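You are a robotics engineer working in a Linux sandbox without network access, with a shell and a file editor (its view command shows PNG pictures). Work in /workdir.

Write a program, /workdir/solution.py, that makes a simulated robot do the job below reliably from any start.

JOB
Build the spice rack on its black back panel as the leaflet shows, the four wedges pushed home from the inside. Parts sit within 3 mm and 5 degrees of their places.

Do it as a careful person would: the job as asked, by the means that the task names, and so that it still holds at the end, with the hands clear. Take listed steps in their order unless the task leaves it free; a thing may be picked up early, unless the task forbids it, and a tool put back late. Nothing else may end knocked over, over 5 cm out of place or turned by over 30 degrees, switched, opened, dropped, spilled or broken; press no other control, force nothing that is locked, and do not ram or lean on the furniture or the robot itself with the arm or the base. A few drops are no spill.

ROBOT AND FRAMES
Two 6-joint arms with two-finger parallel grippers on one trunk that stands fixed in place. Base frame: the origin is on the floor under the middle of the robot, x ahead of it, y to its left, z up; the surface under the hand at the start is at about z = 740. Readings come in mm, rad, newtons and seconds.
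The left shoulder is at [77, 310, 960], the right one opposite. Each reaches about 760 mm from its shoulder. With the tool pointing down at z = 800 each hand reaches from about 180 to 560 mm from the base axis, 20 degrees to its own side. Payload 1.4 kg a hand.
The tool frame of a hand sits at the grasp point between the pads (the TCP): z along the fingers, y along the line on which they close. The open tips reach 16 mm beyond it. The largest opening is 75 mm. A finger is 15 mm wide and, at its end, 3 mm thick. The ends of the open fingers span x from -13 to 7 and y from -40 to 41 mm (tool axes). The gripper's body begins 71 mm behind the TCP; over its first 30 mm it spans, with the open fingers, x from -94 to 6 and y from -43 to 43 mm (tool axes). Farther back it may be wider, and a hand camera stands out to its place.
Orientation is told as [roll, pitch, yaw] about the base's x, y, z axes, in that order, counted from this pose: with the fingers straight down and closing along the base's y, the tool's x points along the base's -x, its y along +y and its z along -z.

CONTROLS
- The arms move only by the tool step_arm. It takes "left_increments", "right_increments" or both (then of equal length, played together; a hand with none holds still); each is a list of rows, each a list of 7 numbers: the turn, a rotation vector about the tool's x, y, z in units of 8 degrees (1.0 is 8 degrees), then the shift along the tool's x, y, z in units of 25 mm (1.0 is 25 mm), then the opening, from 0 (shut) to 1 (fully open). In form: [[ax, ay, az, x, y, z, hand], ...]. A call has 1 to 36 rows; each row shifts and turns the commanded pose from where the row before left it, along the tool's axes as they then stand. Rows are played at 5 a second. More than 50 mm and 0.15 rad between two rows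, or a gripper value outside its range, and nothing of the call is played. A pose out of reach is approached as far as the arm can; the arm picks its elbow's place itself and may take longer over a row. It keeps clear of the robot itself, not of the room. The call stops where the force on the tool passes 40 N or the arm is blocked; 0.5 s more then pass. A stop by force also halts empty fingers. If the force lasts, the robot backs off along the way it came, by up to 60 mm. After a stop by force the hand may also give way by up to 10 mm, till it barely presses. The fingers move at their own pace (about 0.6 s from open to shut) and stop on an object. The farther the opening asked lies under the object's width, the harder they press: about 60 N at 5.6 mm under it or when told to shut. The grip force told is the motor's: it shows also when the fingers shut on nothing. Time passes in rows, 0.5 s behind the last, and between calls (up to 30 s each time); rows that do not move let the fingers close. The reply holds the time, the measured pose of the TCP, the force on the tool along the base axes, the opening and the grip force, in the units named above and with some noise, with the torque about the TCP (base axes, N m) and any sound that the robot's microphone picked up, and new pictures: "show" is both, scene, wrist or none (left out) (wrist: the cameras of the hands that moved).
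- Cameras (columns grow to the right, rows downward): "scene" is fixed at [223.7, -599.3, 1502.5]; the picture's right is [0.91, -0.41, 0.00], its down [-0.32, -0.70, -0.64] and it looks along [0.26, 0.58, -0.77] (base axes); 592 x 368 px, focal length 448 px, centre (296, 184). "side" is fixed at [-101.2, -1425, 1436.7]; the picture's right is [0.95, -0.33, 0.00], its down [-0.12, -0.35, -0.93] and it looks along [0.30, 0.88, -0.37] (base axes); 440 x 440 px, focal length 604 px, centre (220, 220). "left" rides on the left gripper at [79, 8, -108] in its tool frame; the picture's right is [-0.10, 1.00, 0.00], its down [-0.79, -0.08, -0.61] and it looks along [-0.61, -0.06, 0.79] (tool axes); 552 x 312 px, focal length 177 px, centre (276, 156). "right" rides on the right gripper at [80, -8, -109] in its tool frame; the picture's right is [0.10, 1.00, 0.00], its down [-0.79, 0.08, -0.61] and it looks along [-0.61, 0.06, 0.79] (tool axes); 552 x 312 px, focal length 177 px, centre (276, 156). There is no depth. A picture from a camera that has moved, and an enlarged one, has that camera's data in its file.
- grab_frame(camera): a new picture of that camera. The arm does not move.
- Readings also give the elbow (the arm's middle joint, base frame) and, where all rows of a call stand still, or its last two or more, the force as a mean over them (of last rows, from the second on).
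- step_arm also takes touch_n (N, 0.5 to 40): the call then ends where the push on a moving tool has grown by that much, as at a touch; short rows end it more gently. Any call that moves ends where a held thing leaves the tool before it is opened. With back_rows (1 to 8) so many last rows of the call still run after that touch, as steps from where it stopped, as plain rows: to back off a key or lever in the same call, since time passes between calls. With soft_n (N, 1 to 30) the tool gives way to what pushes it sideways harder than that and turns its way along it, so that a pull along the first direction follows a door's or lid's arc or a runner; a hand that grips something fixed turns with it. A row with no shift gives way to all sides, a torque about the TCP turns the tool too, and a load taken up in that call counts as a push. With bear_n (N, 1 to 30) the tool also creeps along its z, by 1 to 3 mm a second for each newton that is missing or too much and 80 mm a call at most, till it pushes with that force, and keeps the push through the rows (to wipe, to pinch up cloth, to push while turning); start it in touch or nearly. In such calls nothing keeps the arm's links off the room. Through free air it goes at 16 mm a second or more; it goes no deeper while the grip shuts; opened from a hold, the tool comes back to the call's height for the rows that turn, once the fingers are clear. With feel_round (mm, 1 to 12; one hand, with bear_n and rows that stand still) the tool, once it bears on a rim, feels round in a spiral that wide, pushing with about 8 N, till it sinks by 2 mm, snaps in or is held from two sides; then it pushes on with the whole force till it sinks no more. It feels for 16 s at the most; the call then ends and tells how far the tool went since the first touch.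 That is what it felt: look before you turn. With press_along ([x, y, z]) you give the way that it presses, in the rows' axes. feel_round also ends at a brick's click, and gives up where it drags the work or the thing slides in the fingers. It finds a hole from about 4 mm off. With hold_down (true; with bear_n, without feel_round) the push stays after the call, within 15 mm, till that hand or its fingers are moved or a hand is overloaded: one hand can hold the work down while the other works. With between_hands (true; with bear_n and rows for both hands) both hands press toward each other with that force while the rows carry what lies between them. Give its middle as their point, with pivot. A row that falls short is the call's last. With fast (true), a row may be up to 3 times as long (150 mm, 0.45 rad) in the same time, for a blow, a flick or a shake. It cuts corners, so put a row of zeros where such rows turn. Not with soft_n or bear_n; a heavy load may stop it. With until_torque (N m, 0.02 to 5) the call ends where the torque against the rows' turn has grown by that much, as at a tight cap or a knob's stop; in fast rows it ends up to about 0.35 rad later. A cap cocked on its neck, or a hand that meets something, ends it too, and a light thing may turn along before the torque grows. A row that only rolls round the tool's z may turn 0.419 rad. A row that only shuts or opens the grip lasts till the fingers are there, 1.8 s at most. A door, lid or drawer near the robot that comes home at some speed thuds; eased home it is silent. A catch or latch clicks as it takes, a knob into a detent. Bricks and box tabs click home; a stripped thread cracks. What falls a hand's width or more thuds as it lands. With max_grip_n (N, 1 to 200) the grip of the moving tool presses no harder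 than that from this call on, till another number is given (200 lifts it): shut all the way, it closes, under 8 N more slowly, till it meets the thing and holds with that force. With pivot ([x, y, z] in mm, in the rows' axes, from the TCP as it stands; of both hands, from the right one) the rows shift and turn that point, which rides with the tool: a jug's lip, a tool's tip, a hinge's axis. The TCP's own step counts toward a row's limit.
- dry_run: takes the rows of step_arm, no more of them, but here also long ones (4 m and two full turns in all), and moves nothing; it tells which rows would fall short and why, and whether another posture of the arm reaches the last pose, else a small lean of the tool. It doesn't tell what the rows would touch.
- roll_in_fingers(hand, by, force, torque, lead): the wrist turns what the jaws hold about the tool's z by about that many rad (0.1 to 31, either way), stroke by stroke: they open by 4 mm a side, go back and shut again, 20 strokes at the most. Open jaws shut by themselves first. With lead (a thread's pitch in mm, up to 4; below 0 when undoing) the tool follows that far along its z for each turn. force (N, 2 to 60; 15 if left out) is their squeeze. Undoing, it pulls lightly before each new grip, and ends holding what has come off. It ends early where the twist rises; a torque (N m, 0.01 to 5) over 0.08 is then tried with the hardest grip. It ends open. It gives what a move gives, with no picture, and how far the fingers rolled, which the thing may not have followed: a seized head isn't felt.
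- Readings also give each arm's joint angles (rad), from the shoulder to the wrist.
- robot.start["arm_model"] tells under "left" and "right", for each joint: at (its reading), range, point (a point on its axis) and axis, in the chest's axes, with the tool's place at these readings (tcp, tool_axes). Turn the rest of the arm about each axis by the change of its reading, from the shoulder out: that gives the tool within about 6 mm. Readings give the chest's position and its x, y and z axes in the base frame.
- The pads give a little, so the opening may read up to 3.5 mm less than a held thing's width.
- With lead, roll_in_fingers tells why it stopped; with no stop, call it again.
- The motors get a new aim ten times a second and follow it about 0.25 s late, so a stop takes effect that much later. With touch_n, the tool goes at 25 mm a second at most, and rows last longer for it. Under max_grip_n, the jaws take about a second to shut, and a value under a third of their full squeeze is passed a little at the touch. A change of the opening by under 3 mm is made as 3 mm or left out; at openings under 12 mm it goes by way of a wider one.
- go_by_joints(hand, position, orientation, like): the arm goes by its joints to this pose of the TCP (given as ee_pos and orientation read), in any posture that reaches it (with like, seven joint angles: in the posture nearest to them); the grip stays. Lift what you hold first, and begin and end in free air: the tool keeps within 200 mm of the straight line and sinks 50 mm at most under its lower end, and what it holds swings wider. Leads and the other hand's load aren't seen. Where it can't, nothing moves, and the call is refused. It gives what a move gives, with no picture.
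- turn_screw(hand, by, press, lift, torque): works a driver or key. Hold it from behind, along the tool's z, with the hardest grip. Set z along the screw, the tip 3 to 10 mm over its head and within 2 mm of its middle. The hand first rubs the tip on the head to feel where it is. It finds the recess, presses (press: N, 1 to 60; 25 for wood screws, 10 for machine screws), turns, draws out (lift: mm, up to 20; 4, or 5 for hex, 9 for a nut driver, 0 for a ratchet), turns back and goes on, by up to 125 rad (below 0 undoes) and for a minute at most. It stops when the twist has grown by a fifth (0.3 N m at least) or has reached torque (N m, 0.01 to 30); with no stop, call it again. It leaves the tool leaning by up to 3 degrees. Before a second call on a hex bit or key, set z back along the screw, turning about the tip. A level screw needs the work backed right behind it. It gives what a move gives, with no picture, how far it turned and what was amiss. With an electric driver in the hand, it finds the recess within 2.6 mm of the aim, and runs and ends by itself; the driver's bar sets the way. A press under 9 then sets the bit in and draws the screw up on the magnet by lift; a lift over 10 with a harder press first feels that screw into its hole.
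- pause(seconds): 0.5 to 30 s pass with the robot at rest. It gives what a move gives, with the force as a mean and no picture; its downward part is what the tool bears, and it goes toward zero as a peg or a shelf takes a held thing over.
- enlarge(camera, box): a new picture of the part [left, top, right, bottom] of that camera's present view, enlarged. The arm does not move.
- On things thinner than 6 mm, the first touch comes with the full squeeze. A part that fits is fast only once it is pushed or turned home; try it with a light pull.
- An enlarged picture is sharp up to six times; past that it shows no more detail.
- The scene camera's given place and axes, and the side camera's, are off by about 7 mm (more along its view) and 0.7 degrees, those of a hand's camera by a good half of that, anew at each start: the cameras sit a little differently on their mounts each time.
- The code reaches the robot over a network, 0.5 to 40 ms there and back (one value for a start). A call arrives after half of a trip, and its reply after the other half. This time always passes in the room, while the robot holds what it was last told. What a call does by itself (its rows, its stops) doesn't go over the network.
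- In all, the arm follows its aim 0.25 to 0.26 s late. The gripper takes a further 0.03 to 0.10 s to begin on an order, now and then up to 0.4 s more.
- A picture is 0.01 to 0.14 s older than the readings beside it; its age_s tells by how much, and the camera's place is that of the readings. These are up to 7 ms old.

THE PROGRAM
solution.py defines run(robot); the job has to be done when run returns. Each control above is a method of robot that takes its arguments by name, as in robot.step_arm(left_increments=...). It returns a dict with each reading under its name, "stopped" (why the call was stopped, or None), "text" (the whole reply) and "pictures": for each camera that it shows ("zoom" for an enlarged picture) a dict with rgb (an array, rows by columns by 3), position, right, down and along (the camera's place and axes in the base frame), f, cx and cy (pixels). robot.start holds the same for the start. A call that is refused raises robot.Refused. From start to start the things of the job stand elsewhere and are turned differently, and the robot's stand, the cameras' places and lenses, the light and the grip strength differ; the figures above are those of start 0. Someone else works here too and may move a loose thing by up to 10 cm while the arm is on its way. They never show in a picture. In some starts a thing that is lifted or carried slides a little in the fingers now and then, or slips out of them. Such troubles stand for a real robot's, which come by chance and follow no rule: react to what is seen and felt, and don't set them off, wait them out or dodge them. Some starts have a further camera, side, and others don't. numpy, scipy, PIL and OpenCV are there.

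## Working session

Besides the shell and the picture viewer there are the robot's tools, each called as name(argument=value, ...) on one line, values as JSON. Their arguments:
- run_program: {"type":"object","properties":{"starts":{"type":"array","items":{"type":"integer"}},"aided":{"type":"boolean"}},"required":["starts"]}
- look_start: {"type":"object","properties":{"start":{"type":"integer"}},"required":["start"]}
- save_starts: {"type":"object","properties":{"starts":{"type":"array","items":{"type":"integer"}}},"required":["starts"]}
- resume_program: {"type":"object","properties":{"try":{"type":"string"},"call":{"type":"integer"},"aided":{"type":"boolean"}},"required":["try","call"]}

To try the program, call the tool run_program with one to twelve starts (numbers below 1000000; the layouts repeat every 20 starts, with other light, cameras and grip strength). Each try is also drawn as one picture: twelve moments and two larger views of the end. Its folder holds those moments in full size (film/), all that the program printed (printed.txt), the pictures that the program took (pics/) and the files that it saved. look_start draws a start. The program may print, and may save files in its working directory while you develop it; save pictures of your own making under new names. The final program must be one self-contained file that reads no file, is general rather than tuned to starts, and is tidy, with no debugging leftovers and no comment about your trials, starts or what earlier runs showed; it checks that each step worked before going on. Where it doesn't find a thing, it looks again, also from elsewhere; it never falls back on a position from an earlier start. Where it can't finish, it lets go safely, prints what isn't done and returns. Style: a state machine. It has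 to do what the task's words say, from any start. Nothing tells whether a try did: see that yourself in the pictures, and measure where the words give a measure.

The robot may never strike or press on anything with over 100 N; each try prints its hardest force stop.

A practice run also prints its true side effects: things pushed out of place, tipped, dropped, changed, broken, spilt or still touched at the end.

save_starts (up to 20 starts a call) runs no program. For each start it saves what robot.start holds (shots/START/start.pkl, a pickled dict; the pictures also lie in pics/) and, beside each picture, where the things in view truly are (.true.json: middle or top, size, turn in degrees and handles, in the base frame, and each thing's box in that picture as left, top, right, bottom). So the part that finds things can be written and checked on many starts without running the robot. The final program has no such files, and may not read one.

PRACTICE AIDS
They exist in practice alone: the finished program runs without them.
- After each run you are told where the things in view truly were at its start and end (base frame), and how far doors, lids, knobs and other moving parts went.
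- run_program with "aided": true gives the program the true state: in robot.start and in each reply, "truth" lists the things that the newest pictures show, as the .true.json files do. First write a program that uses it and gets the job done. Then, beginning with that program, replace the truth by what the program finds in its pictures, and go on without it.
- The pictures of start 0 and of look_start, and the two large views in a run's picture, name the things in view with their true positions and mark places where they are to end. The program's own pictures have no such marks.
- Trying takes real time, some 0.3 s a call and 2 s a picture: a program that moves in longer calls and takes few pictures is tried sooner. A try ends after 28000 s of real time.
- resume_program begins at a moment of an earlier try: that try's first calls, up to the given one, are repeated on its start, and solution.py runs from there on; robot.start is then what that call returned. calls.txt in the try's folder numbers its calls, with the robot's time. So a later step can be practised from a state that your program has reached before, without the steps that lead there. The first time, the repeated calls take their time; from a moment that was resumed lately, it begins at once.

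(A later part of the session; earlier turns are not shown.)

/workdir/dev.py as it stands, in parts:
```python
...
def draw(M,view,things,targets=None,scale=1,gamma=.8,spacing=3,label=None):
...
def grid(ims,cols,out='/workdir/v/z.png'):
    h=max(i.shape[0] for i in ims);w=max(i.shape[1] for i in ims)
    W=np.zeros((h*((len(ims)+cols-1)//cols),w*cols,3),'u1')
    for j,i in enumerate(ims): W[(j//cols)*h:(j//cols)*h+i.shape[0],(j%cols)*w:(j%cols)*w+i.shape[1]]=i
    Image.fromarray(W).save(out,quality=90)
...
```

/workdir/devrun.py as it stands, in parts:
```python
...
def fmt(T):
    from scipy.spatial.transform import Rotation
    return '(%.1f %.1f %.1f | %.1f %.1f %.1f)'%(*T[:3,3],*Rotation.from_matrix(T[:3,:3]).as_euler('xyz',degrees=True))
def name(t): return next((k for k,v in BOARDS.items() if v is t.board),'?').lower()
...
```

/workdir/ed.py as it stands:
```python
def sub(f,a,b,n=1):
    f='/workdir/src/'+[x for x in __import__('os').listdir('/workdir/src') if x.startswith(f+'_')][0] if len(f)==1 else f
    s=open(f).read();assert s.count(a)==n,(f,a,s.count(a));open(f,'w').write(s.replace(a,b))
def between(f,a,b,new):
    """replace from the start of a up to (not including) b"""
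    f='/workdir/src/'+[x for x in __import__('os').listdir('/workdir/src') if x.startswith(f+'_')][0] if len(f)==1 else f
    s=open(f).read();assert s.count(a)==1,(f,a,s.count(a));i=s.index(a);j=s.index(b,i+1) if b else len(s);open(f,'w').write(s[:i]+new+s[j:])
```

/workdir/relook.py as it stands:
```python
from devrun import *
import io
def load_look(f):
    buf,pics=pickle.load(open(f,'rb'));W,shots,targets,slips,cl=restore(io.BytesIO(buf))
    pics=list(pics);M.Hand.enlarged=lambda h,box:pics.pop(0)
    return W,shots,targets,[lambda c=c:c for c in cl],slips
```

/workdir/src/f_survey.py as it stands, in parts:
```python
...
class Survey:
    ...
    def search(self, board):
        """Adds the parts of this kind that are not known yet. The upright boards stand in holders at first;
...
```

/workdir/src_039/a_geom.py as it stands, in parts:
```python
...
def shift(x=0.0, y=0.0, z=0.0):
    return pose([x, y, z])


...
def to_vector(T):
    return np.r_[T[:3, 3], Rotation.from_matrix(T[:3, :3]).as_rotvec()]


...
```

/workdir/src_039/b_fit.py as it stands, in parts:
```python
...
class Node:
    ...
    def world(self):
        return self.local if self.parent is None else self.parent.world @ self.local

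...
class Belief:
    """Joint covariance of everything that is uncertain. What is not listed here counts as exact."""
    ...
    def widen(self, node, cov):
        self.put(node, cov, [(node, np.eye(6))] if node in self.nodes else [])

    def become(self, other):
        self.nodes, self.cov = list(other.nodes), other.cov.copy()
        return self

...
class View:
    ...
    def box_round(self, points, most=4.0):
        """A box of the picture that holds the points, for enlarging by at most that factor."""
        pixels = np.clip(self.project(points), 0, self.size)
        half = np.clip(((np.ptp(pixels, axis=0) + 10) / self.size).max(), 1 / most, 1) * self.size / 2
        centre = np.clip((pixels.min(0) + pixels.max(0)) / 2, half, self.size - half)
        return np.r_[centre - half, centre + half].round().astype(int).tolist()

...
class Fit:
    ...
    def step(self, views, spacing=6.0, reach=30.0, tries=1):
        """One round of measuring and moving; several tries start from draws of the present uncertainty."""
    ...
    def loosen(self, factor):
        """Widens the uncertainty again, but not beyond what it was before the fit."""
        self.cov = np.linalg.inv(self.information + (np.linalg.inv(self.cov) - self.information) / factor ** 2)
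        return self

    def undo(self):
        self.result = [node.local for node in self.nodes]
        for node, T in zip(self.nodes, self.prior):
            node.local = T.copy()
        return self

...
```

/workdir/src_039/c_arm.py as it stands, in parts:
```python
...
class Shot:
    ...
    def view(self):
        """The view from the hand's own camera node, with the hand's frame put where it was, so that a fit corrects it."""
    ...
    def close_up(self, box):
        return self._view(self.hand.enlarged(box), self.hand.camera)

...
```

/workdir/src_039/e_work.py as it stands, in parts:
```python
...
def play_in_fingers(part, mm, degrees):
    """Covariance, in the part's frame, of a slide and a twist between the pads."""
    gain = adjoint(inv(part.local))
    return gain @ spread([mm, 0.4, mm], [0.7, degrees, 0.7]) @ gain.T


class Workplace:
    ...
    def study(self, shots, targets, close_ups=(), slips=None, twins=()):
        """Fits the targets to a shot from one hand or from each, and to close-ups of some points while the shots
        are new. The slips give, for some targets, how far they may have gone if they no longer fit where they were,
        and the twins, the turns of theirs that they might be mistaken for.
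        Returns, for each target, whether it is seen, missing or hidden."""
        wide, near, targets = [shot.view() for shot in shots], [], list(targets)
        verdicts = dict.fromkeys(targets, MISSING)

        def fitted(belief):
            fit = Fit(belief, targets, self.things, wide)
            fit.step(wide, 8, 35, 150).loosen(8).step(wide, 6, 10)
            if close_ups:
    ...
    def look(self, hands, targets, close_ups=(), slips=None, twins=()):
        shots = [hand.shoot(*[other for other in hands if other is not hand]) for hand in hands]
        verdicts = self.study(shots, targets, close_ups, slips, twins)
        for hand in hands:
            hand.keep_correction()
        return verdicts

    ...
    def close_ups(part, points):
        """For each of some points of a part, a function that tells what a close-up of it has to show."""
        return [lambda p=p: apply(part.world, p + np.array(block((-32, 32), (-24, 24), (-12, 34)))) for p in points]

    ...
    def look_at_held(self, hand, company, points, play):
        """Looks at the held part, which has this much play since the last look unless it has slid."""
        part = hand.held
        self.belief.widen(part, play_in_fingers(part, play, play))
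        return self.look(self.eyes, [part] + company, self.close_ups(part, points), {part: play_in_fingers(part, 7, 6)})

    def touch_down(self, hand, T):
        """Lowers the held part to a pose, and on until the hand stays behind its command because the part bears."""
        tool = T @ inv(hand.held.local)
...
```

View /workdir/v/z.png

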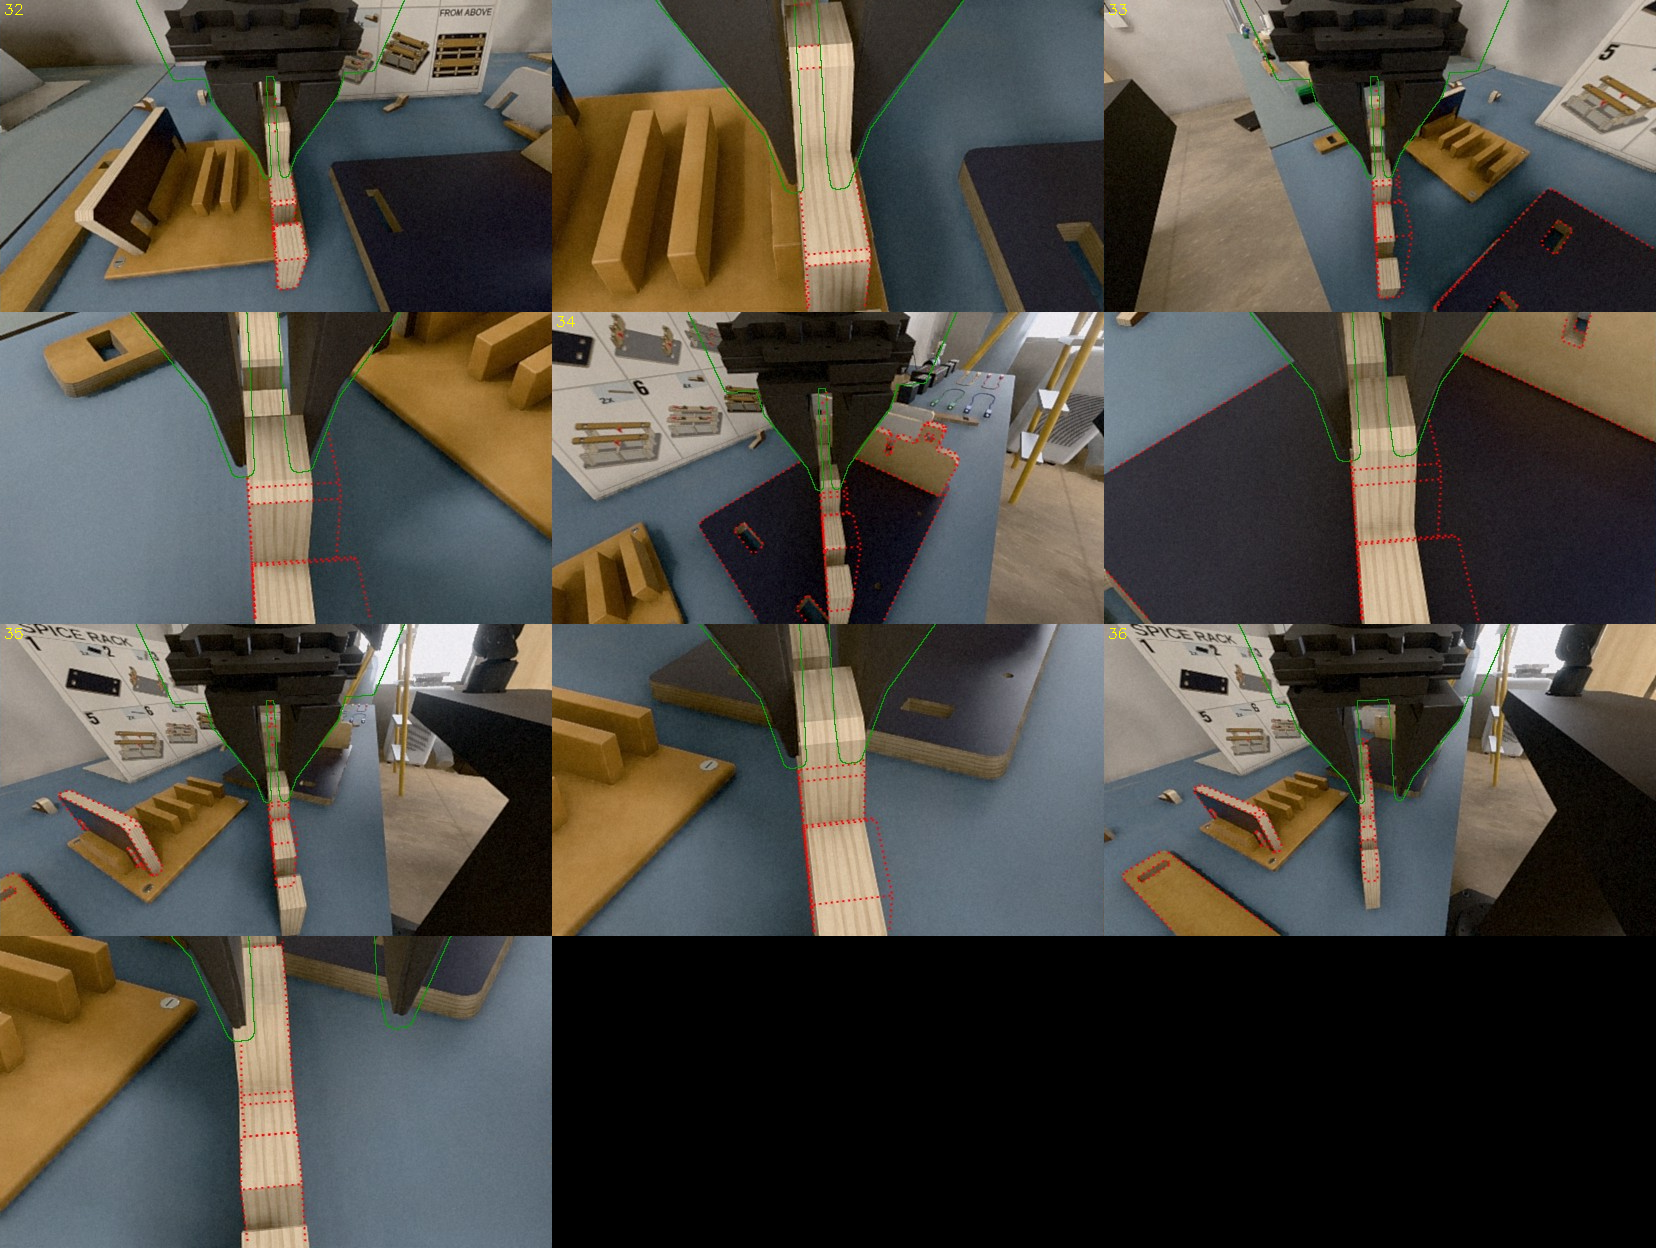

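```bash
cd /workdir; export OMP_NUM_THREADS=1 OPENBLAS_NUM_THREADS=1; cat > t34.py <<'E'
from relook import *
for f in sys.argv[1:]:
    out=[]
    for ds in ((),(10,21),(7,14,21)):
        W,shots,targets,cl,slips=load_look(f)
        if not slips: break
        p=list(slips)[0]
        if not any(h.held is p for h in W.hands): break
        T0=p.world.copy();l0=p.local.copy();tw=[shift(*-d*T0[2,:3]) for d in ds]
        last=[None];ab=Belief.absorb
        def absorb(s,fit): last[0]=fit;ab(s,fit)
        Belief.absorb=absorb
        t=time.time();v=W.study(shots,targets,cl,slips,tw);Belief.absorb=ab
        d=to_vector(inv(l0)@p.local)
        out.append('%s %.0f/%.2f d(%.1f %.1f %.1f|%.1f) %.1fs'%(v[p],last[0].score if last[0] else 0,last[0].found.get(p,0) if last[0] else 0,*(T0[:3,:3]@d[:3]),np.degrees(np.linalg.norm(d[3:])),time.time()-t))
    if out: print(f[5:],name(p),' | '.join(out),flush=True)
E
python3 t34.py runs/039_start125/L/{33,34,35}.pkl runs/039_start130/L/71.pkl runs/039_start132/L/157.pkl; cat src/b_fit.py
```

```text
039_start125/L/33.pkl side seen 335/0.66 d(-0.7 -1.9 4.6|8.0) 0.3s | seen 341/0.71 d(0.8 0.6 -12.4|13.3) 0.5s | seen 335/0.66 d(-0.7 -1.9 4.6|8.0) 0.7s
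039_start125/L/34.pkl side seen 540/0.63 d(0.4 0.8 -0.1|1.0) 0.4s | seen 540/0.63 d(0.4 0.8 -0.1|1.0) 0.7s | seen 540/0.63 d(0.4 0.8 -0.1|1.0) 0.7s
039_start125/L/35.pkl side seen 308/0.80 d(12.3 -18.9 -7.5|5.7) 0.2s | seen 308/0.80 d(12.3 -18.9 -7.5|5.7) 0.4s | seen 308/0.80 d(12.3 -18.9 -7.5|5.7) 0.6s
039_start130/L/71.pkl rail seen 450/1.00 d(0.7 -0.9 11.2|7.8) 0.1s | seen 450/1.00 d(0.7 -0.9 11.2|7.8) 0.3s | seen 450/1.00 d(0.7 -0.9 11.2|7.8) 0.4s
039_start132/L/157.pkl wedge missing 1114/0.00 d(-0.0 0.0 0.0|0.0) 1.2s | seen 1189/0.96 d(-0.0 -2.9 -0.3|1.7) 1.7s | missing 1114/0.00 d(-0.0 0.0 0.0|0.0) 3.0s


# ---------------------------------------------------------------- fitting boards to pictures

# Log brightness and log red-to-blue ratio of each material, and how much light and shade vary them.
LOOK = np.array([[4.6, -0.5], [5.0, 0.25], [3.7, -0.45], [5.0, 0.3], [5.1, 0.0], [4.5, 0.85], [3.9, 0.8], [4.5, 0.0]])
LOOK_SPREAD = np.array([[0.3, 0.12], [0.45, 0.15], [0.45, 0.2], [0.35, 0.12], [0.35, 0.1], [0.3, 0.25],
                        [0.35, 0.3], [1.0, 0.5]])


class Node:
    """A frame that hangs on another one, or on the robot's base."""

    def __init__(self, local, parent=None, board=None):
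        self.local, self.parent, self.board = local, parent, board

    @property
    def world(self):
        return self.local if self.parent is None else self.parent.world @ self.local

    def chain(self):
        return [self] + ([] if self.parent is None else self.parent.chain())

    def attach(self, parent):
        self.local = self.world if parent is None else inv(parent.world) @ self.world
        self.parent = parent

    def move(self, step):
        self.local = self.local @ from_vector(step)


class Numbers:
    """Six unknown numbers that are not a pose."""

    def __init__(self, value=(0.0,) * 6):
        self.value = np.array(value, float)

    def move(self, step):
        self.value = self.value + step


class Belief:
    """Joint covariance of everything that is uncertain. What is not listed here counts as exact."""

    def __init__(self):
        self.nodes, self.cov = [], np.zeros((0, 0))

    def _rows(self, nodes):
        return np.array([6 * self.nodes.index(n) + k for n in nodes for k in range(6)], int)

    def of(self, *nodes):
        return self.cov[np.ix_(self._rows(nodes), self._rows(nodes))]

    def forget(self, node):
        if node in self.nodes:
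            rows = self._rows([node])
            self.cov = np.delete(np.delete(self.cov, rows, 0), rows, 1)
            self.nodes.remove(node)

    def put(self, node, cov, sources=()):
        """Makes the node's error a fresh noise plus the errors of the sources times their gains."""
        gain = np.zeros((6, len(self.cov)))
        for source, matrix in sources:
            gain[:, self._rows([source])] += matrix
        cross = gain @ self.cov
        self.cov = np.block([[self.cov, cross.T], [cross, cross @ gain.T + cov]])
        self.nodes.append(node)
        if self.nodes.count(node) > 1:
            self.forget(node)

    def widen(self, node, cov):
        self.put(node, cov, [(node, np.eye(6))] if node in self.nodes else [])

    def become(self, other):
        self.nodes, self.cov = list(other.nodes), other.cov.copy()
        return self

    def absorb(self, fit):
        """Takes over a fit's result, and lets everything that is correlated with its nodes follow."""
        before = self.of(*fit.nodes)
        gain = np.linalg.solve(before, self.cov[self._rows(fit.nodes)]).T
        for node, step in zip(self.nodes, (gain @ fit.drift()).reshape(-1, 6)):
            if node not in fit.nodes:
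                node.move(step)
        self.cov = self.cov - gain @ (before - fit.cov) @ gain.T
        self.cov = (self.cov + self.cov.T) / 2


class View:
    """A picture and the node of the camera that took it (x right, y down, z along the view)."""

    def __init__(self, picture, camera):
        self.camera = camera
        self.f, self.centre = picture["f"], np.array([picture["cx"], picture["cy"]]) - 0.5
        self.rgb = np.asarray(picture["rgb"])
        self.size = np.array(self.rgb.shape[1::-1])
        self.smooth = cv2.GaussianBlur(self.rgb.astype(np.float32), (0, 0), 0.7)
        self.hidden = np.zeros(self.rgb.shape[:2], np.uint8)

    def hide(self, solids, border):
        """Marks what lies behind convex solids, given by their corners, as not to be looked at."""
        for corners in solids:
            corners = corners[apply(inv(self.camera.world), corners)[:, 2] > 5]
            if len(corners) < 3:
                continue
            hull = cv2.convexHull(np.clip(self.project(corners), -20000, 20000).astype(np.int32))
            cv2.fillConvexPoly(self.hidden, hull, 1)
            cv2.polylines(self.hidden, [hull], True, 1, int(2 * border) + 1)

    def box_round(self, points, most=4.0):
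        """A box of the picture that holds the points, for enlarging by at most that factor."""
        pixels = np.clip(self.project(points), 0, self.size)
        half = np.clip(((np.ptp(pixels, axis=0) + 10) / self.size).max(), 1 / most, 1) * self.size / 2
        centre = np.clip((pixels.min(0) + pixels.max(0)) / 2, half, self.size - half)
        return np.r_[centre - half, centre + half].round().astype(int).tolist()

    def project(self, points):
        p = apply(inv(self.camera.world), points)
        return self.centre + self.f * p[..., :2] / np.maximum(p[..., 2:], 1e-3)

    def rays(self, pixels):
        flat = (pixels - self.centre) / self.f
        return np.c_[flat, np.ones(len(flat))] @ self.camera.world[:3, :3].T

    def shows(self, pixels, margin=3):
        inside = ((pixels > margin) & (pixels < self.size - 1 - margin)).all(-1)
        at = np.clip(np.rint(pixels), 0, self.size - 1).astype(int)
        return inside & (self.hidden[at[..., 1], at[..., 0]] == 0)

    def colours_at(self, points):
        pixels = self.project(points)
        return self.smooth[tuple(np.rint(pixels[self.shows(pixels), ::-1]).astype(int).T)]

    def sample(self, pixels):
        pixels = pixels.astype(np.float32)
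        return cv2.remap(self.smooth, pixels[..., 0], pixels[..., 1], cv2.INTER_LINEAR,
                         borderMode=cv2.BORDER_REPLICATE)


def colour(rgb):
    """Log brightness and log red-to-blue ratio."""
    return np.stack([np.log(rgb.mean(-1) + 15), np.log((rgb[..., 0] + 15) / (rgb[..., 2] + 15))], -1)


def cast(things, origin, rays):
    """First thing or bench that each ray meets: ray parameter and material."""
    down = rays[:, 2] < -1e-6
    hit = np.where(down, (BENCH_Z - origin[2]) / np.where(down, rays[:, 2], -1), np.inf)
    material = np.where(down, BENCH, UNKNOWN)
    for thing in things:
        t, m = thing.board.cast(thing.world, origin, rays)
        material, hit = np.where(t < hit, m, material), np.minimum(t, hit)
    return hit, material


def edge_points(view, thing, things, spacing):
    """Points on the thing's visible edges: place, pixel, normal in the picture, materials at both sides, edge."""
    camera = view.camera.world
    to_camera = inv(camera) @ thing.world
    edges = thing.board.edges
    a, b = apply(to_camera, edges[:, 0]), apply(to_camera, edges[:, 1])
    index = np.flatnonzero(np.maximum(a[:, 2], b[:, 2]) > 25)
    a, b = a[index], b[index]
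    for p, q in ((a, b), (b, a)):
        cut = p[:, 2] < 20
        p[cut] += (q[cut] - p[cut]) * ((20 - p[cut, 2]) / (q[cut, 2] - p[cut, 2]))[:, None]
    run = view.f * (b[:, :2] / b[:, 2:] - a[:, :2] / a[:, 2:])
    length = np.hypot(*run.T) + 1e-9
    count = np.where(length > 3.5, np.clip(np.rint(length / spacing), 1, 400), 0).astype(int)
    which = np.repeat(np.arange(len(a)), count)
    s = ((np.arange(len(which)) - np.repeat(np.cumsum(count) - count, count) + 0.5) / count[which])[:, None]
    wa, wb = (1 - s) / a[which, 2:], s / b[which, 2:]
    points = apply(camera, (a[which] * wa + b[which] * wb) / (wa + wb))
    pixels = view.project(points)
    keep = view.shows(pixels)
    which, points, pixels = which[keep], points[keep], pixels[keep]
    sight = points + 0.05 * edges[index[which], 2] @ thing.world[:3, :3].T - camera[:3, 3]
    keep = (1 - cast(things, camera[:3, 3], sight)[0]) * np.linalg.norm(sight, axis=1) < 0.8
    which, points, pixels = which[keep], points[keep], pixels[keep]
    normals = run[which] @ np.array([[0, 1], [-1, 0]]) / length[which, None]
    beside = view.rays(np.vstack([pixels - 1.5 * normals, pixels + 1.5 * normals]))
    materials = cast(things, camera[:3, 3], beside)[1].reshape(2, -1).T
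    return points, pixels, normals, materials, index[which]


def edge_candidates(view, pixels, normals, materials, reach, most=5):
    """The best colour steps along each normal: their offsets in pixels, their weights, and how sharp they are."""
    span = int(np.ceil(reach.max())) + 4
    offsets = np.arange(-span, span + 1.0)
    line = pixels[:, None] + offsets[:, None] * normals[:, None]
    across = normals[:, None, ::-1] * [1, -1]
    rgb = sum(view.sample(line + k * across) for k in (-1.5, 0, 1.5)) / 3
    slope = np.zeros(rgb.shape[:2])
    slope[:, 1:-1] = np.linalg.norm(rgb[:, 2:] - rgb[:, :-2], axis=2)
    left, mid, right = slope[:, 2:-4], slope[:, 3:-3], slope[:, 4:-2]
    tone = colour(rgb)
    step = (tone[:, 5:-1] + tone[:, 6:] - tone[:, :-6] - tone[:, 1:-5]) / 2
    expected = LOOK[materials[:, 1]] - LOOK[materials[:, 0]]
    variance = (LOOK_SPREAD[materials] ** 2).sum(1) + (0.3 * expected) ** 2
    agreement = np.exp(-0.5 * ((step - 0.85 * expected[:, None]) ** 2 / variance[:, None]).sum(2))
    contrast = mid / (rgb[:, 3:-3].mean(2) + 40)
    sharp = contrast ** 2 / (contrast ** 2 + 0.16 ** 2) * view.shows(line[:, 3:-3], 2)
    sharp *= (mid > left) & (mid >= right) & (np.abs(offsets[3:-3]) <= reach[:, None] + 1)
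    weight = sharp * (0.03 + agreement)
    place = np.where(sharp > 0, offsets[3:-3] + 0.5 * (left - right) / np.minimum(left - 2 * mid + right, -1e-6), 0.0)
    best = np.argsort(-weight, axis=1)[:, :most]
    return [np.take_along_axis(column, best, 1) for column in (place, weight, sharp)]


class Fit:
    """Moves cameras and things within their covariances until the boards' edges lie on the pictures' edges."""

    OUTLIER = 0.04
    NOISE = 0.55

    def __init__(self, belief, targets, things, views):
        self.targets, self.things = list(targets), list(dict.fromkeys(list(targets) + list(things)))
        chains = [n for end in self.targets + [v.camera for v in views] for n in end.chain()]
        self.nodes = [n for n in dict.fromkeys(chains) if n in belief.nodes]
        self.prior = self.result = [n.local.copy() for n in self.nodes]
        self.cov = belief.of(*self.nodes)
        self.information = np.linalg.inv(self.cov)
        self.found, self.count, self.score = {}, {}, 0.0

    def drift(self):
        return np.concatenate([to_vector(inv(T) @ n.local) for T, n in zip(self.prior, self.nodes)])

    def outline(self, view, thing, spacing):
        return edge_points(view, thing, self.things, spacing)

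    def _jacobian(self, view, thing, points, normals):
        camera = view.camera.world
        p = apply(inv(camera), points)
        pull = np.c_[normals, -(normals * p[:, :2]).sum(1) / p[:, 2]] * (view.f / p[:, 2:]) @ camera[:3, :3].T
        J = np.zeros((len(points), 6 * len(self.nodes)))
        for k, node in enumerate(self.nodes):
            sign = (node in thing.chain()) - (node in view.camera.chain())
            if sign:
                T = node.world
                J[:, 6 * k:6 * k + 3] = sign * pull @ T[:3, :3]
                J[:, 6 * k + 3:6 * k + 6] = sign * np.cross(points - T[:3, 3], pull) @ T[:3, :3]
        return J

    def _measure(self, views, spacing, reach):
        rows = []
        for view in views:
            for number, thing in enumerate(self.targets):
                points, pixels, normals, materials, edge = self.outline(view, thing, spacing)
                if len(points):
                    J = self._jacobian(view, thing, points, normals)
                    doubt = np.sqrt(((J @ self.cov) * J).sum(1))
                    steps = edge_candidates(view, pixels, normals, materials, np.clip(3 * doubt, 3, reach))
                    share = 1 / np.sqrt(1 + np.bincount(edge)[edge] * spacing / 60)
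                    plain = (np.abs(np.diff(LOOK[materials], axis=1)) > 0.45).any((1, 2))
                    crosswise = thing.board.crosswise[edge] if thing.board else np.zeros_like(plain)
                    rows.append((J, *steps, share, np.where(plain, number, -1), crosswise))
        return [np.concatenate(column) for column in zip(*rows)]

    def _match(self, moved, offsets, weights, blur):
        """For each hypothesis and point: the likelihood of the edge there and the offset that it suggests."""
        near = weights * np.exp(-0.5 * ((offsets - moved[..., None]) / blur) ** 2)
        total = near.sum(-1)
        return total, (near * offsets).sum(-1) / (total + 1e-12)

    def step(self, views, spacing=6.0, reach=30.0, tries=1):
        """One round of measuring and moving; several tries start from draws of the present uncertainty."""
        rows = self._measure(views, spacing, reach)
        self.found, self.count = dict.fromkeys(self.targets, 0.0), dict.fromkeys(self.targets, 0)
        if not rows:
            return self
        J, offsets, weights, sharp, share, owner, crosswise = rows
        drift = self.drift()
        moves = np.random.default_rng(0).standard_normal((tries, len(drift))) @ np.linalg.cholesky(self.cov).T
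        moves[0] = 0
        widest = np.clip(np.median(np.sqrt(((J @ self.cov) * J).sum(1))) / (1.5 if tries > 1 else 1), 1.0, reach / 4)
        for stage, blur in enumerate(np.r_[np.geomspace(widest, self.NOISE, 9), [self.NOISE] * 3]):
            total, aim = self._match(moves @ J.T, offsets, weights, blur)
            scores = np.log1p(total / self.OUTLIER) @ share
            scores -= 0.5 * (((moves + drift) @ self.information) * (moves + drift)).sum(1)
            kept = np.argsort(-scores)[:max(min(tries, 4), int(tries * 0.6 ** stage))]
            weight = total[kept] / (total[kept] + self.OUTLIER * 3) * share / blur ** 2
            hessian = (J.T * weight[:, None]) @ J + self.information
            gradient = (weight * aim[kept]) @ J - self.information @ drift
            moves = np.linalg.solve(hessian, gradient[..., None])[..., 0]
        for node, step in zip(self.nodes, moves[0].reshape(-1, 6)):
            node.move(step)
        self.cov, self.score = np.linalg.inv(hessian[0]), scores.max()
        on_edge = self._match(J @ moves[0], offsets, weights + 0.12 * sharp, 0.9)[0] > 0.12
        for number, thing in enumerate(self.targets):
            self._judge(thing, on_edge[owner == number], crosswise[owner == number])
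        return self

    def _judge(self, thing, on_edge, crosswise):
        """Notes the share of a thing's plain edges that were found. Only its crosswise ones tell a shift along it."""
        self.count[thing], self.found[thing] = len(on_edge), on_edge.sum() / max(len(on_edge), 1)
        if crosswise.sum() >= 12:
            self.found[thing] = min(self.found[thing], on_edge[crosswise].mean() + 0.1)

    def loosen(self, factor):
        """Widens the uncertainty again, but not beyond what it was before the fit."""
        self.cov = np.linalg.inv(self.information + (np.linalg.inv(self.cov) - self.information) / factor ** 2)
        return self

    def undo(self):
        self.result = [node.local for node in self.nodes]
        for node, T in zip(self.nodes, self.prior):
            node.local = T.copy()
        return self

    def redo(self):
        for node, T in zip(self.nodes, self.result):
            node.local = T
        return self
```

```bash
cd /workdir; export OMP_NUM_THREADS=1 OPENBLAS_NUM_THREADS=1; cat > t35.py <<'E'
from relook import *
W,shots,targets,cl,slips=load_look(sys.argv[1]);p=list(slips)[0];l0=p.local.copy();T0=p.world.copy()
wide=[s.view() for s in shots];near=[s.close_up(v.box_round(c())) for s,v in zip(shots,wide) for c in cl];res=[]
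print(fmt(T0),fmt(inv(l0)))
tip=inv(l0)@shift(z=12)
for dx,dz,a in itertools.product((-24,-12,0,12,24),(-30,-20,-10,0),(-20,-10,0,10,20)):
    p.local=l0@shift(dx,0,dz)@shift(*tip[:3,3])@rot('y',a)@shift(*-tip[:3,3]);b=Belief().become(W.belief);b.widen(p,play_in_fingers(p,4,4))
    fit=Fit(b,targets,W.things,wide);fit.step(wide,8,35,40).loosen(8).step(wide,6,10).loosen(8).step(wide+near,8,28,20).loosen(4).step(wide+near,8,10).loosen(2).step(wide+near,8,5)
    res.append((fit.score,fit.found[p],(dx,dz,a),p.local.copy()));fit.undo()
res.sort(key=lambda r:-r[0])
for r in res[:8]: print('%.0f %.2f'%r[:2],r[2],fmt(inv(r[3])))
p.local=res[0][3];grid([draw(M,v,W.things,[p],2)[::-1,::-1] for v in wide+near],2)
E
python3 t35.py runs/039_start125/L/33.pkl
```

```text
(339.9 199.6 829.2 | -0.5 -0.5 59.9) (-20.2 0.2 5.2 | 179.6 7.9 -179.8)
436 0.83 (-24, -30, 10) (-15.4 0.2 49.4 | -179.4 18.5 -178.4)
433 0.98 (-12, -30, 0) (-16.1 0.2 43.8 | -179.8 4.7 -178.6)
419 0.75 (-24, -30, 0) (-0.6 0.2 34.2 | -179.7 10.5 -178.6)
411 0.75 (-24, -30, -10) (9.5 0.2 29.7 | -179.8 4.4 -178.6)
404 0.97 (0, -30, -10) (-15.6 0.1 42.2 | -179.9 3.0 -178.7)
395 0.74 (-24, -20, -10) (9.9 0.2 24.9 | -179.9 0.7 -178.6)
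392 0.76 (-24, -30, 20) (-18.6 0.2 48.5 | -179.3 23.1 -178.4)
374 0.71 (-12, -10, 20) (-17.0 0.1 17.8 | -178.8 38.2 -178.2)
```

View /workdir/v/z.png

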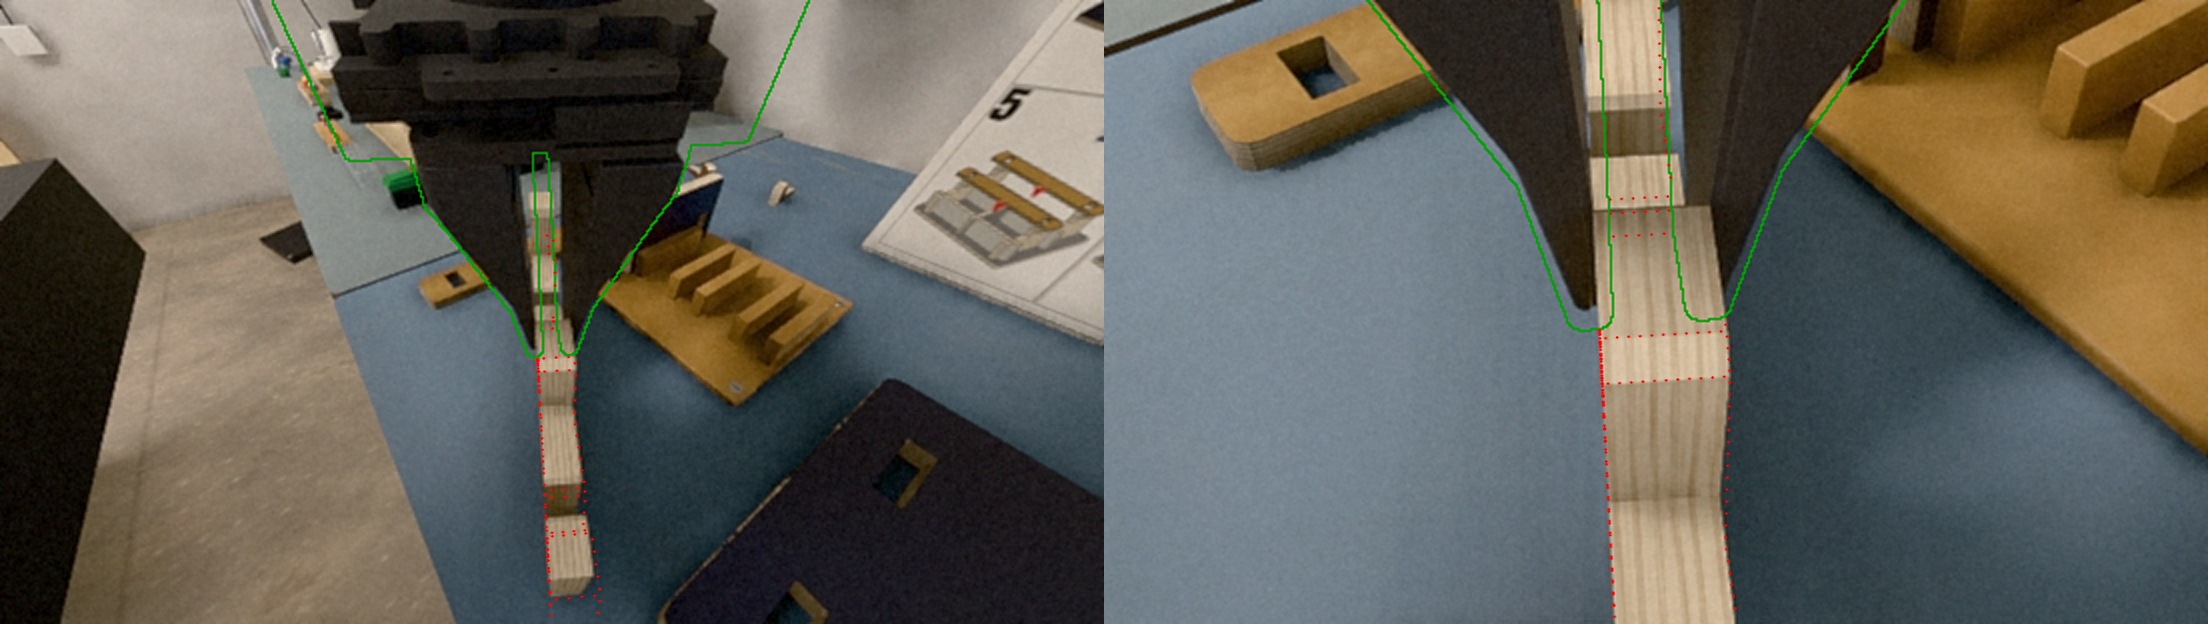

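```bash
cd /workdir; export OMP_NUM_THREADS=1 OPENBLAS_NUM_THREADS=1; sed -i 's/for ds in ((),(10,21),(7,14,21)):/for ds in ((),(12,24,36),(10,20,30,40),(8,16,24,32,40)):/' t34.py; python3 t34.py runs/039_start125/L/33.pkl; (python3 t34.py runs/039_start12*/L/*.pkl > v/a.txt &  python3 t34.py runs/039_start13*/L/*.pkl > v/b.txt; wait); cat v/a.txt v/b.txt | wc -l; python3 - <<'E'
import re
for l in open('/workdir/v/a.txt').readlines()+open('/workdir/v/b.txt').readlines():
    p=[re.sub(r' [\d.]+s$','',x.strip()) for x in l.split(' ',2)[2].split(' | ')]
    if len(set(p))>1 or float(re.search(r'/([\d.]+)',p[0]).group(1))<.7: print(*l.split(' ',2)[:2],' | '.join(p[:1]+[x if x!=p[0] else '=' for x in p[1:]]))
E
```

```text
039_start125/L/33.pkl side seen 335/0.66 d(-0.7 -1.9 4.6|8.0) 0.3s | seen 436/0.98 d(-0.4 -1.2 -37.7|3.5) 0.6s | seen 437/0.98 d(-0.4 -1.2 -37.7|3.5) 0.8s | seen 437/0.98 d(-0.4 -1.2 -37.7|3.5) 0.9s
Still running in the background as job /tmp/bash_jobs.1000/eb11c0b270b3 (pid 12579).
```

```bash
cat /tmp/bash_jobs.1000/eb11c0b270b3/stdout | cut -c1-260
```

```text
039_start125/L/33.pkl side seen 335/0.66 d(-0.7 -1.9 4.6|8.0) 0.3s | seen 436/0.98 d(-0.4 -1.2 -37.7|3.5) 0.6s | seen 437/0.98 d(-0.4 -1.2 -37.7|3.5) 0.8s | seen 437/0.98 d(-0.4 -1.2 -37.7|3.5) 0.9s
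105
039_start124/L/122.pkl wedge seen 1320/0.68 d(0.2 0.3 0.3|0.3) | = | = | =
039_start124/L/66.pkl divider seen 95/0.67 d(-0.1 -0.5 1.0|0.8) | = | = | =
039_start124/L/84.pkl rail seen 2157/0.64 d(-0.0 0.9 -1.4|3.3) | = | = | =
039_start124/L/88.pkl rail seen 2231/0.94 d(0.0 0.4 1.3|3.5) | seen 2247/0.94 d(0.0 0.5 1.3|3.5) | seen 2247/0.94 d(0.0 0.5 1.3|3.5) | seen 2247/0.94 d(0.0 0.5 1.3|3.5)
039_start124/L/93.pkl rail seen 2337/0.95 d(0.1 -1.6 -2.2|4.4) | seen 2370/0.94 d(0.1 -1.6 -2.2|4.4) | seen 2370/0.94 d(0.1 -1.6 -2.2|4.4) | seen 2370/0.94 d(0.1 -1.6 -2.2|4.4)
039_start125/L/105.pkl wedge seen 116/0.68 d(-0.7 -0.8 2.3|0.6) | = | = | =
039_start125/L/33.pkl side seen 335/0.66 d(-0.7 -1.9 4.6|8.0) | seen 436/0.98 d(-0.4 -1.2 -37.7|3.5) | seen 437/0.98 d(-0.4 -1.2 -37.7|3.5) | seen 437/0.98 d(-0.4 -1.2 -37.7|3.5)
039_start125/L/34.pkl side seen 540/0.63 d(0.4 0.8 -0.1|1.0) | seen 602/0.93 d(-2.9 3.6 -36.1|3.4) | seen 600/0.98 d(-0.5 0.5 -41.3|2.3) | seen 602/0.93 d(-2.9 3.6 -36.1|3.4)
039_start125/L/35.pkl side seen 308/0.80 d(12.3 -18.9 -7.5|5.7) | = | = | seen 352/0.94 d(2.2 -4.7 -35.4|3.6)
039_start125/L/73.pkl divider seen 3009/0.87 d(1.6 1.6 -7.2|2.6) | = | = | seen 3010/0.88 d(1.6 1.6 -7.2|2.6)
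039_start126/L/81.pkl rail seen 1812/0.97 d(-0.2 0.2 -0.5|0.6) | = | = | seen 2315/0.88 d(-0.2 0.1 -0.4|0.6)
039_start126/L/96.pkl wedge seen 1319/0.52 d(0.1 0.1 0.1|0.5) | = | = | =
039_start127/L/3.pkl rail seen 115/0.67 d(-0.2 -0.2 -0.0|0.5) | = | = | =
039_start127/L/88.pkl wedge seen 1516/0.68 d(0.1 0.0 0.1|0.2) | = | = | =
039_start128/L/119.pkl wedge seen 95/0.66 d(0.4 -0.3 0.3|0.5) | = | = | =
039_start128/L/99.pkl wedge seen 1256/0.96 d(0.1 2.2 0.0|1.5) | seen 1258/1.00 d(0.4 4.3 4.1|3.0) | seen 1258/1.00 d(0.4 4.3 4.1|3.0) | seen 1258/1.00 d(0.4 4.3 4.1|3.0)
039_start129/L/81.pkl rail seen 2381/0.97 d(-0.0 -0.3 -1.7|4.2) | seen 2399/0.97 d(-0.0 -0.3 -1.7|4.2) | seen 2399/0.97 d(-0.0 -0.3 -1.7|4.2) | seen 2399/0.97 d(-0.0 -0.3 -1.7|4.2)
039_start129/L/82.pkl rail seen 2382/0.88 d(0.0 -0.1 -0.8|2.6) | seen 2548/0.97 d(0.1 -0.3 -1.1|3.0) | seen 2548/0.97 d(0.1 -0.3 -1.1|3.0) | seen 2548/0.97 d(0.1 -0.3 -1.1|3.0)
039_start129/L/83.pkl rail seen 2499/0.98 d(0.0 -0.3 -1.0|2.1) | seen 2554/0.98 d(0.0 -0.3 -1.0|2.2) | seen 2554/0.98 d(0.0 -0.3 -1.0|2.2) | seen 2554/0.98 d(0.0 -0.3 -1.0|2.2)
039_start129/L/88.pkl rail seen 2688/0.97 d(0.1 -0.4 -1.3|3.9) | seen 2705/0.97 d(0.1 -0.4 -1.3|3.9) | seen 2705/0.97 d(0.1 -0.4 -1.3|3.9) | seen 2705/0.97 d(0.1 -0.4 -1.3|3.9)
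039_start129/L/89.pkl rail seen 2700/0.96 d(0.0 -0.1 -1.0|2.4) | seen 2772/0.96 d(0.0 -0.1 -1.1|2.4) | seen 2773/0.96 d(0.0 -0.1 -1.1|2.4) | seen 2773/0.96 d(0.0 -0.1 -1.1|2.4)
039_start129/L/92.pkl rail seen 2711/0.89 d(-0.1 -0.0 -1.3|3.0) | seen 2726/0.89 d(-0.1 -0.1 -1.2|3.0) | seen 2726/0.89 d(-0.1 -0.1 -1.2|3.0) | seen 2726/0.89 d(-0.1 -0.1 -1.2|3.0)
039_start130/L/38.pkl shelf seen 2637/0.98 d(0.4 -3.4 -12.2|0.4) | seen 2639/0.98 d(0.4 -3.4 -12.2|0.4) | seen 2638/0.98 d(0.4 -3.4 -12.2|0.4) | seen 2638/0.98 d(0.4 -3.4 -12.2|0.4)
039_start130/L/78.pkl rail seen 137/0.69 d(0.1 0.1 0.4|0.5) | = | = | =
039_start132/L/157.pkl wedge missing 1114/0.00 d(-0.0 0.0 0.0|0.0) | = | seen 1189/0.96 d(-0.0 -2.9 -0.3|1.7) | seen 1189/0.96 d(-0.0 -2.9 -0.3|1.7)
039_start133/L/25.pkl side seen 1861/0.99 d(-2.1 0.3 -18.4|0.2) | seen 1864/0.99 d(-2.1 0.3 -18.4|0.2) | seen 1864/0.99 d(-2.1 0.3 -18.4|0.2) | seen 1866/0.99 d(-2.1 0.3 -18.4|0.2)
```

```bash
cd /workdir; python3 - <<'E'
from ed import *
sub('e','''        """Looks at the held part, which has this much play since the last look unless it has slid."""
        part = hand.held
        self.belief.widen(part, play_in_fingers(part, play, play))
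        return self.look(self.eyes, [part] + company, self.close_ups(part, points), {part: play_in_fingers(part, 7, 6)})
''','''        """Looks at the held part, which has this much play since the last look unless it has slid.
        After a long way, with a play of 1 or more, it may have slid far down."""
        part = hand.held
        slides = [shift(*-depth * part.world[2, :3]) for depth in range(10, int(0.55 * part.board.size[2]), 10) if play >= 1]
        self.belief.widen(part, play_in_fingers(part, play, play))
        return self.look(self.eyes, [part] + company, self.close_ups(part, points), {part: play_in_fingers(part, 7, 6)}, slides)
''')
sub('e',"and the twins, the turns of theirs that they might be mistaken for.","and the twins, other poses of theirs that they might be mistaken for.")
E
ls runs | sed 's/_start.*//' | uniq -c | tail -14; grep -l "left the tool\|slipped" runs/03[0-9]*/log.txt runs/03[0-9]*/printed.txt 2>/dev/null; for f in runs/03[0-9]*/log.txt; do grep -B3 -m1 "left the tool\|slipped" $f | grep "^choose" | sed "s|^|$f |" | cut -c1-160; done; echo; grep -o -h "rival+[0-9]* \(side\|shelf\|divider\|rail\|wedge\) [0-9.]*/[0-9.]*" runs/03[2-9]*/log.txt | awk '{split($3,a,"/"); if (a[1]>6) print $2,$3}' | sort | tr '\n' ';'
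```

```text
      2 026
      2 027
      2 028
      2 029
      2 030
      6 031
     12 032
      4 033
     12 034
     12 035
      4 036
      3 037
      2 038
     10 039
runs/032_start68/log.txt
runs/034_start73/log.txt
runs/034_start77/log.txt
runs/034_start81/log.txt
runs/039_start130/log.txt
runs/032_start68/log.txt choose 19s right rail u-30 turn0 tilt32 cost 6.3 from (362 146|92) to (352 244|60)
runs/032_start68/log.txt choose 19s right rail u-30 turn0 tilt32 cost 9.8 from (300 -183|92) to (688 -308|30)
runs/034_start73/log.txt choose 14s right rail u-30 turn0 tilt8 cost 0.9 from (589 -358|15) SLOT (0 -32|180)
runs/034_start77/log.txt choose 3s left wedge u-18 turn180 tilt12 cost 2.0 from (303 357|114) SLOT (-101 58|180)
runs/034_start81/log.txt choose 13s left rail u30 turn180 tilt16 cost 5.2 from (321 -204|101) to (528 288|180)
runs/034_start81/log.txt choose 18s right rail u-30 turn0 tilt8 cost 6.2 from (297 80|91) to (284 -380|-90)
runs/039_start130/log.txt choose 23s right rail u80 turn0 tilt16 cost 13.6 from (227 82|85) to (260 -348|-75)
runs/039_start130/log.txt choose 3s right rail u-30 turn0 tilt8 cost 1.5 from (260 -347|-75) SLOT (0 58|180)

divider 7.5/2.6;rail 11.3/7.8;rail 12.8/0.9;rail 16.8/7.3;rail 18.5/0.4;rail 18.9/5.8;rail 19.9/13.3;rail 20.7/0.2;rail 31.1/4.4;rail 33.2/1.0;rail 6.3/4.9;rail 9.2/3.6;rail 9.3/0.8;shelf 12.6/0.4;shelf 22.3/0.3;side 16.9/0.5;side 18.5/0.2;side 20.9/0.5;side 23.8/5.7;wedge 14.3/4.4;wedge 15.0/4.6;wedge 15.6/1.1;wedge 6.7/1.8;wedge 8.8/0.6;
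```

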